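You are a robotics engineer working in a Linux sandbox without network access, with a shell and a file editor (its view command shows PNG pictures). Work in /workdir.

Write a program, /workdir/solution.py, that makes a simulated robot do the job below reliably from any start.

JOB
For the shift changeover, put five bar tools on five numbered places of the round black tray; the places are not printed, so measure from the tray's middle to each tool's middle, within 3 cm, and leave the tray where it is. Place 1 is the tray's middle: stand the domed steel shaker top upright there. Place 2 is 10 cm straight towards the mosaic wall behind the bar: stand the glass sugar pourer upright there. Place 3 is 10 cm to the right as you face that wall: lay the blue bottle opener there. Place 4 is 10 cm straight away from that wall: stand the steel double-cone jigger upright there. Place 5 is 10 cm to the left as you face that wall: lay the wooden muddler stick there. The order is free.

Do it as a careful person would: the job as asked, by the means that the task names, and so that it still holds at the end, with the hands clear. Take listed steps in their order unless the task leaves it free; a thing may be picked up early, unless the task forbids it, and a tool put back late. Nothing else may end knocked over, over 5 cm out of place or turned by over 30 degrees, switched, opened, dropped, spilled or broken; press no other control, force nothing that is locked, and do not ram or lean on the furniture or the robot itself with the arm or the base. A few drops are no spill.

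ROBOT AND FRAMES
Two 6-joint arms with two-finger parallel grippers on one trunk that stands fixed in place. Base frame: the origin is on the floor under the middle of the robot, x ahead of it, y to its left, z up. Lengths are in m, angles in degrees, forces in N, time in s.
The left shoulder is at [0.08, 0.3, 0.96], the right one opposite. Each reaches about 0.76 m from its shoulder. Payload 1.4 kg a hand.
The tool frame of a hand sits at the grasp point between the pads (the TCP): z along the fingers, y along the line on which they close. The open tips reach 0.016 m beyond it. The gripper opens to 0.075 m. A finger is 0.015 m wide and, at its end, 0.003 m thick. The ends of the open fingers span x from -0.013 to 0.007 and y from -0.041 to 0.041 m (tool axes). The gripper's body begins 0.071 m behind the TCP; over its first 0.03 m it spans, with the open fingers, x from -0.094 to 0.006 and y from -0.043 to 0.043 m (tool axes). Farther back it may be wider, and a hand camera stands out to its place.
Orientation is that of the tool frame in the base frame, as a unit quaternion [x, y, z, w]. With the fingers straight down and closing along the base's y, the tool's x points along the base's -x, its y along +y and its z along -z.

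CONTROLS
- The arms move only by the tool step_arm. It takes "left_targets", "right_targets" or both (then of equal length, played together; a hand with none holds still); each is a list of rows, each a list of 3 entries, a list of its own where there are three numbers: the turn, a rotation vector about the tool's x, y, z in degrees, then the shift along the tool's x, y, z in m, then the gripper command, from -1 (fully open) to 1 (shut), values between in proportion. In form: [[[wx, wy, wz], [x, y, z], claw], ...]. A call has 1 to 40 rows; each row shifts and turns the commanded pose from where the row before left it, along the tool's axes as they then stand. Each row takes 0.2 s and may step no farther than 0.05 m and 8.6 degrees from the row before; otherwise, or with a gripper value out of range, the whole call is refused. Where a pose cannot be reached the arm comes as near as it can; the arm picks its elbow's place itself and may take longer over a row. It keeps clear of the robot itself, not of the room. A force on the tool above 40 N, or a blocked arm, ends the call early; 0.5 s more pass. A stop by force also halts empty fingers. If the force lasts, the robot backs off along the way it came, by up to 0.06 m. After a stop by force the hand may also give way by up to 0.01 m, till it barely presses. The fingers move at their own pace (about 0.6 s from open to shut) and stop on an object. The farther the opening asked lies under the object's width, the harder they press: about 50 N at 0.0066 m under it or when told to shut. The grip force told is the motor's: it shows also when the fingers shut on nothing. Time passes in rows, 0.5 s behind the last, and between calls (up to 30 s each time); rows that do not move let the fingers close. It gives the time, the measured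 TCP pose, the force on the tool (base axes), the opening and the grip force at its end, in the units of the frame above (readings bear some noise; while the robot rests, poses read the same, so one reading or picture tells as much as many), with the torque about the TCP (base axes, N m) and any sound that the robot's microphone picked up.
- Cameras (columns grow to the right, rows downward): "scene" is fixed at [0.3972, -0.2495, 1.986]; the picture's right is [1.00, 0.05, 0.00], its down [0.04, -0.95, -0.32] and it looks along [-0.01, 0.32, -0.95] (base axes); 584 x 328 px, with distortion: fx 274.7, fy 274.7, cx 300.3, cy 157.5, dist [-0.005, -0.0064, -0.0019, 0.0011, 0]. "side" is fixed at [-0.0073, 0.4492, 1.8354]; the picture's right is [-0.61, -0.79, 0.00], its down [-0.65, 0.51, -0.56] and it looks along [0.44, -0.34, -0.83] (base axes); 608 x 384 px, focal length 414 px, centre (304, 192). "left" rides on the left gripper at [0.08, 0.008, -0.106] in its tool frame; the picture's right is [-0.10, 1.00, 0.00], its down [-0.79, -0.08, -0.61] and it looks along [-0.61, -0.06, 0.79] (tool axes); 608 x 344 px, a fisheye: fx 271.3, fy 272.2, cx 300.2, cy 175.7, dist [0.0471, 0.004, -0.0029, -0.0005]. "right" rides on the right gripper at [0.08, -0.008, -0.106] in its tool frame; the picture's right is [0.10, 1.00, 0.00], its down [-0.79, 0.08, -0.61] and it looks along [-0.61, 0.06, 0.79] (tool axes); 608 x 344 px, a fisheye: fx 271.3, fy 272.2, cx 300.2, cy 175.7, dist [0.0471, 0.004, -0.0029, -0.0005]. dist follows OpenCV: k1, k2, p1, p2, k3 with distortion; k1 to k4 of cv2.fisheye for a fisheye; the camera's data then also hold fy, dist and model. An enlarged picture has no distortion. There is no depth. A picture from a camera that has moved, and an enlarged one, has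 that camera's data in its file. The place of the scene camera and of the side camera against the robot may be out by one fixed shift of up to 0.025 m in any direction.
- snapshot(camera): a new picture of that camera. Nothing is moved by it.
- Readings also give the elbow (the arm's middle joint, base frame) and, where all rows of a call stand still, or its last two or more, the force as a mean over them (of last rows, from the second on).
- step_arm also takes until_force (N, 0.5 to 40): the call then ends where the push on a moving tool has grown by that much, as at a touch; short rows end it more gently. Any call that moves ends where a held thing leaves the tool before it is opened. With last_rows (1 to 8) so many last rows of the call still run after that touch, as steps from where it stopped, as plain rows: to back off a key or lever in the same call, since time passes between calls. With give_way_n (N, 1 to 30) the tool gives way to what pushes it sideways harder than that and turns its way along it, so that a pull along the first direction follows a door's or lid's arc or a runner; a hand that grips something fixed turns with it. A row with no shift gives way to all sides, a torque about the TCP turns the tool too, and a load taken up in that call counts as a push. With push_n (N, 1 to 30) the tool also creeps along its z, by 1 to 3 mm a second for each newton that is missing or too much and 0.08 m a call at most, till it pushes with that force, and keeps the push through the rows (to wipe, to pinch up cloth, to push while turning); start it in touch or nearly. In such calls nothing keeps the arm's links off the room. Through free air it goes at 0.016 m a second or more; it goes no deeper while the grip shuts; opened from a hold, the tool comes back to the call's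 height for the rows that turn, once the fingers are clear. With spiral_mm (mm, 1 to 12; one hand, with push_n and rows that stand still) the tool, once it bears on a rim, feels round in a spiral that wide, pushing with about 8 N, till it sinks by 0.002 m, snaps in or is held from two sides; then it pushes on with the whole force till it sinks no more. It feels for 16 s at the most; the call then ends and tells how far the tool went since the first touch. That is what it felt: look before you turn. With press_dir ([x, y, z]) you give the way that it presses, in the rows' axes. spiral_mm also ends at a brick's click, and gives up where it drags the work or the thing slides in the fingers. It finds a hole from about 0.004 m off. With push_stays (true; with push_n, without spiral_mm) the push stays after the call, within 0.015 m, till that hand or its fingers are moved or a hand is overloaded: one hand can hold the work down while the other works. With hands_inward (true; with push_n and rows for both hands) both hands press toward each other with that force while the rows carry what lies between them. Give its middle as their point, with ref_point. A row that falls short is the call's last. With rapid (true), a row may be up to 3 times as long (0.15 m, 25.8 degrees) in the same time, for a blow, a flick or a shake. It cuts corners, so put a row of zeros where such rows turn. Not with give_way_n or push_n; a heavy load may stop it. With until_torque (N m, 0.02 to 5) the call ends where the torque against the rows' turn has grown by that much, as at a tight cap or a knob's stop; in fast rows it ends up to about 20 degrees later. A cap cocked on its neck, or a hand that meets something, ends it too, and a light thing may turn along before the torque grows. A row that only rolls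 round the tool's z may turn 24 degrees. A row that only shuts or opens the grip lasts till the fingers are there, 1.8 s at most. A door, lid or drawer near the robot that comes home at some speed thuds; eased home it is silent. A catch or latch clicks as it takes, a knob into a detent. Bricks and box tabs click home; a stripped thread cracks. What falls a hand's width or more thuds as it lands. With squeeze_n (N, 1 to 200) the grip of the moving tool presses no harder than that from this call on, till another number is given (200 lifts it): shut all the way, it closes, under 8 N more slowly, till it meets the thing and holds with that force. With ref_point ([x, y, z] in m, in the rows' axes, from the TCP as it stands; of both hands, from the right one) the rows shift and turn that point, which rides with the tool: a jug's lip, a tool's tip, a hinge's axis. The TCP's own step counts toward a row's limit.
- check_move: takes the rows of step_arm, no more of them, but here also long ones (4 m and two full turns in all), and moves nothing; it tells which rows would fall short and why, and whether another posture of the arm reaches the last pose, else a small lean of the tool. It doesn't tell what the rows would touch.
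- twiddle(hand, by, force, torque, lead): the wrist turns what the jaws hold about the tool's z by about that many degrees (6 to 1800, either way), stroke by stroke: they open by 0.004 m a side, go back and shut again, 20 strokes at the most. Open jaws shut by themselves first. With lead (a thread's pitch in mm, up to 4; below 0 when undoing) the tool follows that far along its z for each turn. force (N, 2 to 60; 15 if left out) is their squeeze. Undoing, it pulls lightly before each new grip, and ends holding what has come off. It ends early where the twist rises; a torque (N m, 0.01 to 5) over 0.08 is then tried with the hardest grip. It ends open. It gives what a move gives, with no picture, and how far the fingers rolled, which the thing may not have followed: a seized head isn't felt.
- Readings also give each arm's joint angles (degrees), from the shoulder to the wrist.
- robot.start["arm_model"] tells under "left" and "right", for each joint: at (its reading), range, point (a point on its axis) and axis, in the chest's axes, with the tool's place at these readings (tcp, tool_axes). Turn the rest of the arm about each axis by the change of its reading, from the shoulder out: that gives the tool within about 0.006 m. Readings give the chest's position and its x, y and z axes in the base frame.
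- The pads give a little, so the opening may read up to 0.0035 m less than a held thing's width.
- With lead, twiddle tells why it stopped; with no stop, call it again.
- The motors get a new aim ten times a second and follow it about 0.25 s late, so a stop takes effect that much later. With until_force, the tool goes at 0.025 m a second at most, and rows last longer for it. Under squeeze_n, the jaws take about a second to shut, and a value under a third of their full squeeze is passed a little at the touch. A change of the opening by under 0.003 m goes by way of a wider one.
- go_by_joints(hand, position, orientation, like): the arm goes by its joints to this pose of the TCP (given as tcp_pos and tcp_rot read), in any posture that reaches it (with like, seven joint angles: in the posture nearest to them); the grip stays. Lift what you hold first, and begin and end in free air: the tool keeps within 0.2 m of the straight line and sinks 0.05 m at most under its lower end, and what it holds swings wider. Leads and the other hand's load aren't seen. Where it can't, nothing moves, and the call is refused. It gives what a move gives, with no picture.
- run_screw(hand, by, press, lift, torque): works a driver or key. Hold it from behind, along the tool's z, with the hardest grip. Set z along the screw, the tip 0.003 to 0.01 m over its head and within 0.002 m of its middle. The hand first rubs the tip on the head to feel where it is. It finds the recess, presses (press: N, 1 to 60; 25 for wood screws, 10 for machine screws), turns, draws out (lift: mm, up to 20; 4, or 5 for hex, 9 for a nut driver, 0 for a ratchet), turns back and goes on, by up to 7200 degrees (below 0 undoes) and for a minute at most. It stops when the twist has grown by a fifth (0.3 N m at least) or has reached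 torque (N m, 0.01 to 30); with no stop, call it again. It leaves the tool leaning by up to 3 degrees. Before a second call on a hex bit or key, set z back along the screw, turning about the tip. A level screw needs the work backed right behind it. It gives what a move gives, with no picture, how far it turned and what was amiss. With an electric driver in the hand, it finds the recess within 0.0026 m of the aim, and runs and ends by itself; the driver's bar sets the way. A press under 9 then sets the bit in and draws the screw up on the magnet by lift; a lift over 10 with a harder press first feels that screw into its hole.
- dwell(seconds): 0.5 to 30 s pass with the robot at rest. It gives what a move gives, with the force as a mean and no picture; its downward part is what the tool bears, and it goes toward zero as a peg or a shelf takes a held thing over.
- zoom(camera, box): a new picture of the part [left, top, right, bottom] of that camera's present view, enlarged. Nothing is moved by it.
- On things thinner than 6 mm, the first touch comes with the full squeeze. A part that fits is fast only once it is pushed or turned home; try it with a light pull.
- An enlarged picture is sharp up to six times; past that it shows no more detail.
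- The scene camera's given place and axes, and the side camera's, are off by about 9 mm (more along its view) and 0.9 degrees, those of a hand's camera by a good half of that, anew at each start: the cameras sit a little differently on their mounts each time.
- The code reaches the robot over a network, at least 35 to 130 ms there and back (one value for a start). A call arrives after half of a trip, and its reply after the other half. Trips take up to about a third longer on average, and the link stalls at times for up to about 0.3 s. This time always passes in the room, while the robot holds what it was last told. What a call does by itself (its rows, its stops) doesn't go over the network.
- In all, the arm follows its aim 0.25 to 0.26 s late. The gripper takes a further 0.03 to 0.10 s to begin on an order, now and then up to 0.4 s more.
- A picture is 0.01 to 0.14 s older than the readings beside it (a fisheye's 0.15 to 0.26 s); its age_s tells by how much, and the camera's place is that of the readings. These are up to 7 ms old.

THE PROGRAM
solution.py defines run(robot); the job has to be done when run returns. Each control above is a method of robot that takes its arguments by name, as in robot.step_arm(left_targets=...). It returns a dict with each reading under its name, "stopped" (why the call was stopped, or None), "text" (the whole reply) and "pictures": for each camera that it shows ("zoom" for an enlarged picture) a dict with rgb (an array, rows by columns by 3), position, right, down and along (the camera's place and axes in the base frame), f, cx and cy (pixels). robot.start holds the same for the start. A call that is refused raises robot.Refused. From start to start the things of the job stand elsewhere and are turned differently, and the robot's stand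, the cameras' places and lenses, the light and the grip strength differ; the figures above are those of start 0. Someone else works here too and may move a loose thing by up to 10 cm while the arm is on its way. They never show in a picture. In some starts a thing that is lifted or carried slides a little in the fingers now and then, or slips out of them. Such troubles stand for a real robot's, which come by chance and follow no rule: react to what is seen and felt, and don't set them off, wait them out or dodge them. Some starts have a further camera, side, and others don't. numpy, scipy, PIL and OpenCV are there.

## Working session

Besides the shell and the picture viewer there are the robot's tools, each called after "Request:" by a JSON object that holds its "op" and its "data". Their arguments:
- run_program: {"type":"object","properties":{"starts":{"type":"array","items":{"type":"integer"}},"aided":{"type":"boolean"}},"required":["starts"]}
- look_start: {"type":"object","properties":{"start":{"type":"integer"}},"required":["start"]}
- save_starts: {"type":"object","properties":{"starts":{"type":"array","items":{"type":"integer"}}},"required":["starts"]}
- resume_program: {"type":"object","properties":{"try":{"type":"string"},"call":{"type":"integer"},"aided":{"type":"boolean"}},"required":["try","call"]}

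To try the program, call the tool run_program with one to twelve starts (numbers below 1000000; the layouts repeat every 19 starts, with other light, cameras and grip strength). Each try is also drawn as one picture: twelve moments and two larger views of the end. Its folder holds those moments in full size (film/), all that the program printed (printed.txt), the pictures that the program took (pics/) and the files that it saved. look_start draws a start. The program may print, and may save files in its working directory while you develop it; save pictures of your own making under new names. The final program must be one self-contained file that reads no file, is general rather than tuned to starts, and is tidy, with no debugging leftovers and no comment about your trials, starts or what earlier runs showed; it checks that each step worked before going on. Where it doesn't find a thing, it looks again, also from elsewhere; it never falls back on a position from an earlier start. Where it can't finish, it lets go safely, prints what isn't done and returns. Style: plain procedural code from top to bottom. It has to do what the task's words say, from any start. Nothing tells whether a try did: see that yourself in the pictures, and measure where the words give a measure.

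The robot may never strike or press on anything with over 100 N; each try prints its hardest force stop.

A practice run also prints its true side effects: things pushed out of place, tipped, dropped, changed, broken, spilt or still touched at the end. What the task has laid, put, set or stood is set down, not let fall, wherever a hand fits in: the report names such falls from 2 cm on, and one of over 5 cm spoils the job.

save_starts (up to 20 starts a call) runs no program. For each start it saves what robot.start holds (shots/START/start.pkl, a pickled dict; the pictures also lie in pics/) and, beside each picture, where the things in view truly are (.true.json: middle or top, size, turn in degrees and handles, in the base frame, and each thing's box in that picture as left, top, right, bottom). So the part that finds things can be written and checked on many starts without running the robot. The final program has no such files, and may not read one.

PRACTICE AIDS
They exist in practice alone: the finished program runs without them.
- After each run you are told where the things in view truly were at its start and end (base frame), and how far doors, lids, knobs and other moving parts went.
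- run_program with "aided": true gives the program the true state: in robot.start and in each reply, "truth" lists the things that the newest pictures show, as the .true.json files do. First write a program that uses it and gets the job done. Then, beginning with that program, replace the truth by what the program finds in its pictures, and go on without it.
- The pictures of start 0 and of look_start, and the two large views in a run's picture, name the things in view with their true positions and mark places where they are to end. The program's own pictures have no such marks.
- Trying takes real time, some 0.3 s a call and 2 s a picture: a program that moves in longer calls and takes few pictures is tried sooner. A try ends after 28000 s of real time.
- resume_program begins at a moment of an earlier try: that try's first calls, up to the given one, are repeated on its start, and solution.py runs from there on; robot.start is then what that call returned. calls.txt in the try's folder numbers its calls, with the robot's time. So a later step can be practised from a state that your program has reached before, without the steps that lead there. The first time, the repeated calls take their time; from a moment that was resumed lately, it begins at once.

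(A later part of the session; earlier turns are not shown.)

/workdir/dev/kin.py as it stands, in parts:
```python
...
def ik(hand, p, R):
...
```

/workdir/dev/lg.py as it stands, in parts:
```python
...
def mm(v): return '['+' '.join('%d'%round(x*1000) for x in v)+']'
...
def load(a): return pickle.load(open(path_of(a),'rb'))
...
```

```bash
cd /workdir/dev; python lg.py 009_start2 0 200 | head -120; cat ../runs/009_start2/calls.txt | head -20; ls ../runs/009_start2
```

```text
1  t2 l aim [295 378 995] err [-1 -1 -6] rot 0.7 trim [0 0 0] F [0 -1 -2] w 74.9 
2  t7 l aim [85 580 1120] err [1 -1 -1] rot 0.7 trim [0 0 0] F [1 0 -0] w 74.9 
4  t10 r aim [290 -375 995] err [0 1 -5] rot 0.6 trim [0 0 0] F [-0 -1 -1] w 75.0 
5  t15 r aim [85 -580 1120] err [0 0 0] rot 0.5 trim [0 0 0] F [1 3 -5] w 75.0 
14  t42 l aim [388 334 1110] err [0 2 0] rot 0.4 trim [0 0 0] F [-4 1 -6] w 74.9 
16  t44 l aim [343 174 1110] err [-1 0 -2] rot 0.4 trim [0 0 0] F [3 -2 3] w 74.9 
18  t47 l aim [343 174 1130] err [0 -1 -2] rot 0.7 trim [0 0 0] F [0 -2 1] w 74.9 
20  t53 l aim [85 580 1120] err [4 0 0] rot 0.3 trim [0 0 0] F [0 2 1] w 74.9 
22  t60 r aim [379 -217 1110] err [-1 0 0] rot 0.5 trim [0 0 0] F [-1 -1 0] w 75.0 
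23 find_way FAILED
24  t65 r aim [322 -41 1130] err [1 -4 0] rot 0.4 trim [0 0 0] F [-2 -2 -2] w 75.0 
26  t72 r aim [85 -580 1120] err [1 1 -1] rot 0.5 trim [0 0 0] F [0 -0 2] w 75.0 
27 CAL ('left', array([-0.6,  4.1, -1. ,  1.3, -0.6,  1.5])) ('right', array([  0.1,  -4.1,  -2.2,  -8. ,   2.4, -10.5])) tray [479 124] mudd [560 379] bott [538 -414] suga [659 -233] shak [514 -157] jigg [619 548]
27 MOVE muddler left tilt 30 cost 0.4 [560 379 920] [479 218 927] 1s
28  t87 l aim [534 378 985] err [-3 1 -1] rot 0.3 trim [0 0 0] F [-4 -1 -2] w 51.9 
29 LOOK muddler 0.90 shift [8 2 0] yaw 0
30  t90 l aim [547 381 972] err [2 0 3] rot 0.6 trim [3 -1 1] F [-0 -0 1] w 51.9 
31  t91 l aim [558 381 944] err [0 1 5] rot 0.7 trim [1 -1 -2] F [0 -0 1] w 51.9 
32  t93 l aim [567 381 920] err [0 1 3] rot 0.5 trim [1 -2 -8] F [-3 1 2] w 51.9 
33  t94 l aim [567 381 920] err [0 1 3] rot 0.5 trim [1 -2 -10] F [-1 1 4] w 51.9 
34  t96 l aim [567 381 920] err [0 0 2] rot 0.6 trim [1 -3 -13] F [-3 0 5] w 51.9 
35 left claw 1.00 w 0.0172 grip 54.0 F [-2 0 5]
36  t99 l aim [567 381 940] err [-1 0 -13] rot 0.4 trim [1 -3 -13] F [-5 -0 -2] w 17.2 
37  t100 l aim [567 381 940] err [-1 0 -1] rot 0.4 trim [3 -3 0] F [-6 -1 -2] w 17.2 
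38  t104 l aim [479 218 947] err [1 0 -6] rot 1.3 trim [3 -3 0] F [5 1 0] w 17.0 
39  t105 l aim [479 218 947] err [0 0 -3] rot 1.3 trim [1 -2 6] F [2 0 -2] w 17.0 
40  t107 l aim [479 218 936] err [0 -1 6] rot 1.0 trim [2 -2 9] F [4 0 0] w 17.0 
41  t108 l aim [479 218 933] err [1 -2 8] rot 0.8 trim [2 -2 9] F [2 -0 0] w 17.0 
42  t110 l aim [479 218 930] err [0 -2 7] rot 0.7 trim [2 -2 9] F [3 -0 0] w 17.0 
43  t111 l aim [479 218 927] err [1 -2 9] rot 0.6 trim [2 -2 9] F [0 1 1] w 17.0 
44  t112 l aim [479 218 924] err [1 -2 11] rot 0.4 trim [2 -2 9] F [2 -1 1] w 17.0 
45  t114 l aim [479 218 921] err [1 -2 12] rot 0.3 trim [2 -2 9] F [2 0 1] w 17.0 
46  t115 l aim [479 218 918] err [2 -2 14] rot 0.2 trim [2 -2 9] F [0 1 2] w 17.0 
47 left claw -0.23 w 0.046 grip 0.0 F [-1 0 2]
48  t118 l aim [453 218 983] err [1 -2 3] rot 1.1 trim [2 -2 9] F [1 1 -3] w 46.0 
49  t124 l aim [85 580 1120] err [1 -2 9] rot 0.3 trim [0 0 9] F [0 -1 -2] w 46.0 
57   find muddler 0.65 [474 217 921]
57   find bottle opener 0.61 [540 -412 912]
57 SURVEY tray [479 124] mudd [473 218] bott [539 -414] suga [659 -233] shak [514 -157] jigg [619 548] 3s
57 MOVE sugar pourer right tilt 75 cost 1.4 [659 -233 1019] [579 124 1026] 1s
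58  t135 r aim [602 -243 1059] err [-3 -2 -1] rot 0.7 trim [0 0 0] F [-4 -1 -0] w 75.0 
59 LOOK sugar pourer 0.49 shift [14 10 -4] yaw 0
60  t137 r aim [628 -231 1046] err [0 0 1] rot 0.9 trim [3 2 1] F [-5 -0 -1] w 75.0 
61  t139 r aim [652 -227 1029] err [2 0 1] rot 0.8 trim [3 2 1] F [-6 -1 -0] w 75.0 
62  t140 r aim [673 -223 1015] err [0 0 1] rot 0.8 trim [2 2 0] F [-5 -1 0] w 75.0 
63 right claw 1.00 w 0.0507 grip 54.2 F [-3 -1 0]
64  t144 r aim [673 -223 1035] err [-1 -1 -17] rot 2.5 trim [2 2 0] F [-4 0 -4] w 50.7 
65  t145 r aim [673 -223 1035] err [-6 -1 -16] rot 5.3 trim [3 2 17] F [-6 -0 -6] w 50.7 
66  t151 r aim [579 124 1046] err [-5 -7 -19] rot 7.1 trim [3 2 17] F [-7 -6 -6] w 50.7 
67  t152 r aim [579 124 1046] err [2 3 -14] rot 7.8 trim [8 9 30] F [6 5 -2] w 50.7 
68  t154 r aim [579 124 1046] err [3 3 -17] rot 7.3 trim [6 6 30] F [12 10 -2] w 50.7 
69  t155 r aim [579 124 1035] err [1 1 -8] rot 6.1 trim [4 3 30] F [7 6 -0] w 50.7 
70  t157 r aim [579 124 1032] err [0 0 -5] rot 5.4 trim [4 3 30] F [7 6 -0] w 50.7 
71  t158 r aim [579 124 1029] err [1 0 -2] rot 5.2 trim [4 3 30] F [6 7 -1] w 50.7 
72  t159 r aim [579 124 1026] err [1 0 1] rot 4.9 trim [4 3 30] F [7 5 -1] w 50.7 
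73  t161 r aim [579 124 1024] err [2 1 4] rot 4.5 trim [4 3 30] F [6 4 0] w 50.7 
74  t162 r aim [579 124 1020] err [3 1 7] rot 3.9 trim [4 3 30] F [6 5 1] w 50.7 
75  t164 r aim [579 124 1018] err [3 2 9] rot 3.3 trim [4 3 30] F [6 4 0] w 50.7 
76 step_arm STOP None [('right hand out of reach, approached as far as the arm can', "row 1 (row 1: the arm can't take that pose from this posture; short by 0.0 m and 3.0 degrees)")]
76 right claw -1.00 w 0.0747 grip 0.1 F [2 1 0]
77  t168 r aim [539 91 1068] err [5 4 18] rot 0.2 trim [0 0 0] F [5 5 2] w 74.7 
78 step_arm STOP None [('right hand out of reach, approached as far as the arm can', 'row 34 (row 34: joint 4 at its end (1 is at the shoulder); short by 0.013 m and 2.0 degrees)')]
78  t175 r aim [85 -580 1120] err [37 11 20] rot 7.1 trim [0 0 0] F [-0 3 -4] w 74.7 FAILED
78 park FAILED
85   find muddler 0.64 [472 219 921]
85   find bottle opener 0.60 [539 -414 912]
85 SURVEY tray [479 124] mudd [473 218] bott [539 -414] suga [559 111] shak [514 -157] jigg [618 548] 4s
85 MOVE bottle opener right tilt 33 cost 1.0 [513 -416 920] [453 24 927] 1s
85 find_way FAILED
85 pick FAILED
86 right claw -0.23 w 0.0456 grip 0.0 F [1 2 -3]
87 step_arm STOP None [('right hand out of reach, approached as far as the arm can', 'row 2 (row 2: joint 4 at its end (1 is at the shoulder); short by 0.009 m and 0.0 degrees)')]
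87  t182 r aim [116 -546 1206] err [7 -23 -66] rot 0.3 trim [0 0 0] F [0 4 -4] w 45.6 FAILED
87 find_way FAILED
87 park FAILED
94   find muddler 0.64 [472 217 921]
94   find bottle opener 0.60 [540 -414 912]
94 SURVEY tray [479 124] mudd [473 218] bott [539 -414] suga [559 112] shak [514 -157] jigg [619 548] 4s
94 MOVE bottle opener right tilt 33 cost 1.0 [513 -416 920] [453 24 927] 1s
94 find_way FAILED
94 pick FAILED
95 right claw -0.23 w 0.0456 grip 0.1 F [1 -0 -0]
96 step_arm STOP None [('right hand out of reach, approached as far as the arm can', 'row 2 (row 2: joint 4 at its end (1 is at the shoulder); short by 0.009 m and 0.0 degrees)')]
96  t191 r aim [115 -547 1207] err [7 -22 -66] rot 0.1 trim [0 0 0] F [0 -1 -0] w 45.6 FAILED
96 find_way FAILED
96 park FAILED
103   find muddler 0.64 [472 219 921]
103   find bottle opener 0.60 [540 -414 912]
103 SURVEY tray [479 124] mudd [473 218] bott [539 -414] suga [559 111] shak [514 -157] jigg [618 548] 4s
103 MOVE bottle opener right tilt 33 cost 1.0 [513 -416 920] [453 24 927] 1s
103 find_way FAILED
103 pick FAILED
104 right claw -0.23 w 0.0456 grip 0.1 F [-0 -0 0]
105 step_arm STOP None [('right hand out of reach, approached as far as the arm can', 'row 2 (row 2: joint 4 at its end (1 is at the shoulder); short by 0.01 m and 0.0 degrees)')]
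105  t199 r aim [116 -547 1207] err [6 -23 -65] rot 0.2 trim [0 0 0] F [1 0 -2] w 45.6 FAILED
105 find_way FAILED
105 park FAILED
112   find muddler 0.64 [472 217 921]
112   find bottle opener 0.60 [540 -414 912]
112 SURVEY tray [479 124] mudd [473 218] bott [539 -414] suga [559 112] shak [514 -157] jigg [618 548] 4s
112 MOVE bottle opener right tilt 33 cost 1.0 [513 -416 920] [453 24 927] 1s
112 find_way FAILED
112 pick FAILED
113 right claw -0.23 w 0.0456 grip 0.0 F [0 -0 -1]
114 step_arm STOP None [('right hand out of reach, approached as far as the arm can', 'row 2 (row 2: joint 4 at its end (1 is at the shoulder); short by 0.01 m and 0.0 degrees)')]
114  t208 r aim [115 -547 1208] err [6 -23 -64] rot 0.5 trim [0 0 0] F [1 1 -3] w 45.6 FAILED
114 find_way FAILED
114 park FAILED
121   find muddler 0.64 [472 217 921]
121   find bottle opener 0.60 [539 -414 912]
121 SURVEY tray [479 124] mudd [473 218] bott [539 -414] suga [559 111] shak [514 -157] jigg [618 548] 4s
121 MOVE bottle opener right tilt 33 cost 1.0 [513 -416 920] [453 24 927] 1s
121 find_way FAILED
121 pick FAILED
122 right claw -0.23 w 0.0456 grip 0.0 F [1 0 -2]
123 step_arm STOP None [('right hand out of reach, approached as far as the arm can', 'row 2 (row 2: joint 4 at its end (1 is at the shoulder); short by 0.01 m and 0.0 degrees)')]
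123  t218 r aim [115 -546 1210] err [7 -23 -65] rot 0.2 trim [0 0 0] F [1 -0 0] w 45.6 FAILED
123 find_way FAILED
123 park FAILED
130   find muddler 0.64 [472 219 921]
1 2.3 s step_arm
2 7.0 s step_arm
3 7.8 s go_by_joints
4 9.9 s step_arm
5 14.6 s step_arm
6 15.4 s go_by_joints
7 15.5 s zoom
8 15.5 s zoom
9 15.6 s zoom
10 15.7 s zoom
11 15.8 s zoom
12 15.8 s zoom
13 16.0 s zoom
14 41.7 s step_arm
15 41.7 s snapshot
16 44.3 s step_arm
17 44.4 s snapshot
18 46.7 s step_arm
19 46.7 s snapshot
20 52.7 s step_arm
calls.txt
film
film.png
log.pkl
pics
printed.txt
solution.py
```

```bash
cd /workdir/dev; cat > t2.py <<'E'
from lg import *
import kin
L=load('009_start2'); C=[e for e in L if e[0]=='call']
for n in [45,46,47,48,62,63,64,65,66,68,72,74,75,76,77]:
    e=C[n-1]; r=e[3]; h='left' if 'left_targets' in e[2] else 'right'
    p=np.array(r[h+'_tcp_pos']); R=Rotation.from_quat(r[h+'_tcp_rot']).as_matrix()
    print(n,r['t'],mm(p),r[h+'_joint angles'],np.degrees(kin.ik(h,p,R)[0]),r[h+'_ft_torque'],r[h+'_contact_force'])
print(C[75][3]['text']); print(C[46][3]['text'])
E
python t2.py
```

```text
45 113.6 [480 216 935] [12.4, 14.6, 0.0, 101.9, 30.2, 95.4, 9.4] [-12.4  14.5 101.9  30.2   5.4  -9.4] [-0.01, 0.06, -0.04] [1.8, 0.1, 0.9]
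46 114.9 [480 216 934] [12.4, 14.6, 0.0, 102.2, 29.7, 95.4, 9.4] [-12.4  14.6 102.2  29.7   5.4  -9.3] [-0.04, 0.05, -0.06] [0.3, 0.7, 1.6]
47 115.9 [480 217 934] [12.3, 14.6, 0.0, 102.2, 29.7, 95.4, 9.4] [-12.3  14.6 102.3  29.7   5.4  -9.4] [0.02, 0.12, 0.02] [-1.1, 0.2, 1.8]
48 118.3 [455 217 988] [13.1, 8.4, 0.0, 97.1, 42.0, 95.6, 10.0] [-13.1   8.4  96.9  42.2   5.6 -10. ] [-0.03, 0.0, -0.04] [0.7, 0.8, -3.3]
62 140.5 [680 -224 1005] [5.8, 33.9, 0.0, 81.6, -5.8, 85.6, 0.4] [ 5.8 33.9 81.6 -5.8  4.5  0.5] [-0.01, 0.09, 0.05] [-5.1, -0.7, 0.1]
63 142.0 [681 -225 1006] [5.9, 33.9, 0.0, 81.7, -6.1, 86.3, 0.8] [ 5.9 33.9 81.6 -5.9  3.7  0.8] [0.04, 0.18, 0.06] [-3.3, -0.8, 0.2]
64 143.8 [678 -225 1007] [5.8, 33.9, 0.0, 79.6, -1.9, 86.1, 0.8] [ 5.8 33.9 79.6 -1.9  4.   0.8] [0.03, -0.29, 0.01] [-3.6, 0.1, -3.6]
65 145.1 [674 -225 1008] [5.8, 34.0, 0.0, 76.8, 3.6, 86.0, 0.8] [ 5.8 33.9 77.1  3.4  3.9  0.8] [0.02, -0.26, 0.0] [-6.4, -0.2, -6.5]
66 150.9 [580 120 1016] [38.4, 49.8, 0.0, 46.7, 19.7, 88.5, 1.5] [38.5 49.7 47.  19.5  1.5  1.6] [0.02, -0.01, 0.02] [-6.7, -5.6, -5.9]
68 153.7 [588 130 1018] [38.7, 55.9, 0.0, 35.1, 25.4, 88.6, 1.5] [38.7 55.9 35.1 25.4  1.4  1.5] [0.0, -0.06, 0.06] [12.0, 9.6, -1.6]
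72 159.3 [586 127 1016] [38.6, 51.0, 0.0, 46.4, 16.5, 88.5, 1.5] [38.6 51.  46.5 16.5  1.5  1.4] [-0.02, 0.03, 0.02] [7.4, 5.1, -0.6]
74 162.1 [588 128 1016] [38.6, 50.6, 0.0, 48.1, 14.3, 88.5, 1.5] [38.5 50.6 48.1 14.2  1.6  1.5] [-0.03, 0.02, 0.0] [6.1, 4.9, 1.1]
75 163.5 [588 129 1015] [38.6, 50.5, 0.0, 48.9, 13.0, 88.6, 1.5] [38.6 50.4 48.9 13.   1.5  1.5] [-0.02, 0.04, 0.03] [5.8, 4.3, 0.4]
76 165.3 [588 129 1014] [38.6, 50.6, 0.0, 48.8, 13.2, 88.6, 1.4] [38.6 50.6 48.7 13.3  1.4  1.4] [0.03, -0.03, -0.04] [1.5, 0.9, 0.4]
77 167.6 [550 97 1075] [38.4, 36.3, 0.0, 59.6, 16.8, 88.3, 1.3] [38.5 36.3 59.5 16.9  1.7  1.3] [0.03, -0.03, -0.02] [4.9, 4.9, 1.6]
t: 165.3
left_tcp_pos: [0.0841, 0.5802, 1.1208]
left_tcp_rot: [-0.648, 0.72, 0.166, 0.184]
left_contact_force: [0.3, 1.0, 1.3]
left_mean force: [0.36, 1.44, 1.3]
left_ft_torque: [-0.01, 0.03, 0.01]
left_gripper_width: 0.046
left_finger_force: 0.1
left_joint angles: [-85.3, -6.8, 0.0, 79.4, 78.8, 89.3, -1.2]
left_elbow: [0.0567, 0.2911, 1.2234]
right_tcp_pos: [0.5883, 0.1291, 1.0145]
right_tcp_rot: [-0.272, 0.786, 0.2, 0.518]
right_contact_force: [1.5, 0.9, 0.4]
right_mean force: [-0.31, -0.29, 0.01]
right_ft_torque: [0.03, -0.03, -0.04]
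right_gripper_width: 0.0747
right_finger_force: 0.1
right_joint angles: [38.6, 50.6, 0.0, 48.8, 13.2, 88.6, 1.4]
right_elbow: [0.2345, -0.161, 1.1281]
right hand out of reach, approached as far as the arm can: row 1 (row 1: the arm can't take that pose from this posture; short by 0.0 m and 3.0 degrees)
right joints allow a turn about the tool's z of: [110.0, -120.0]
chest position: [0.0, -0.0, 0.96]
chest axes: [[1.0, 0.0, 0.0], [0.0, 1.0, 0.0], [0.0, 0.0, 1.0]]
t: 115.9
left_tcp_pos: [0.4805, 0.2168, 0.934]
left_tcp_rot: [0.011, 0.956, -0.01, 0.291]
left_contact_force: [-1.1, 0.2, 1.8]
left_mean force: [-0.32, 0.44, 0.97]
left_ft_torque: [0.02, 0.12, 0.02]
left_gripper_width: 0.046
left_finger_force: 0.0
left_joint angles: [12.3, 14.6, 0.0, 102.2, 29.7, 95.4, 9.4]
left_elbow: [0.148, 0.2799, 1.2144]
right_tcp_pos: [0.0856, -0.5794, 1.119]
right_tcp_rot: [0.659, 0.721, -0.144, 0.158]
right_contact_force: [0.5, 0.2, 0.5]
right_mean force: [0.29, -0.13, -0.14]
right_ft_torque: [-0.01, 0.03, 0.0]
right_gripper_width: 0.075
right_finger_force: 0.2
right_joint angles: [-84.7, -3.2, 0.0, 75.4, 83.1, 90.1, 0.1]
right_elbow: [0.0603, -0.3043, 1.223]
left joints allow a turn about the tool's z of: [130.0, -110.0]
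chest position: [0.0, -0.0, 0.96]
chest axes: [[1.0, 0.0, 0.0], [0.0, 1.0, 0.0], [0.0, 0.0, 1.0]]
```

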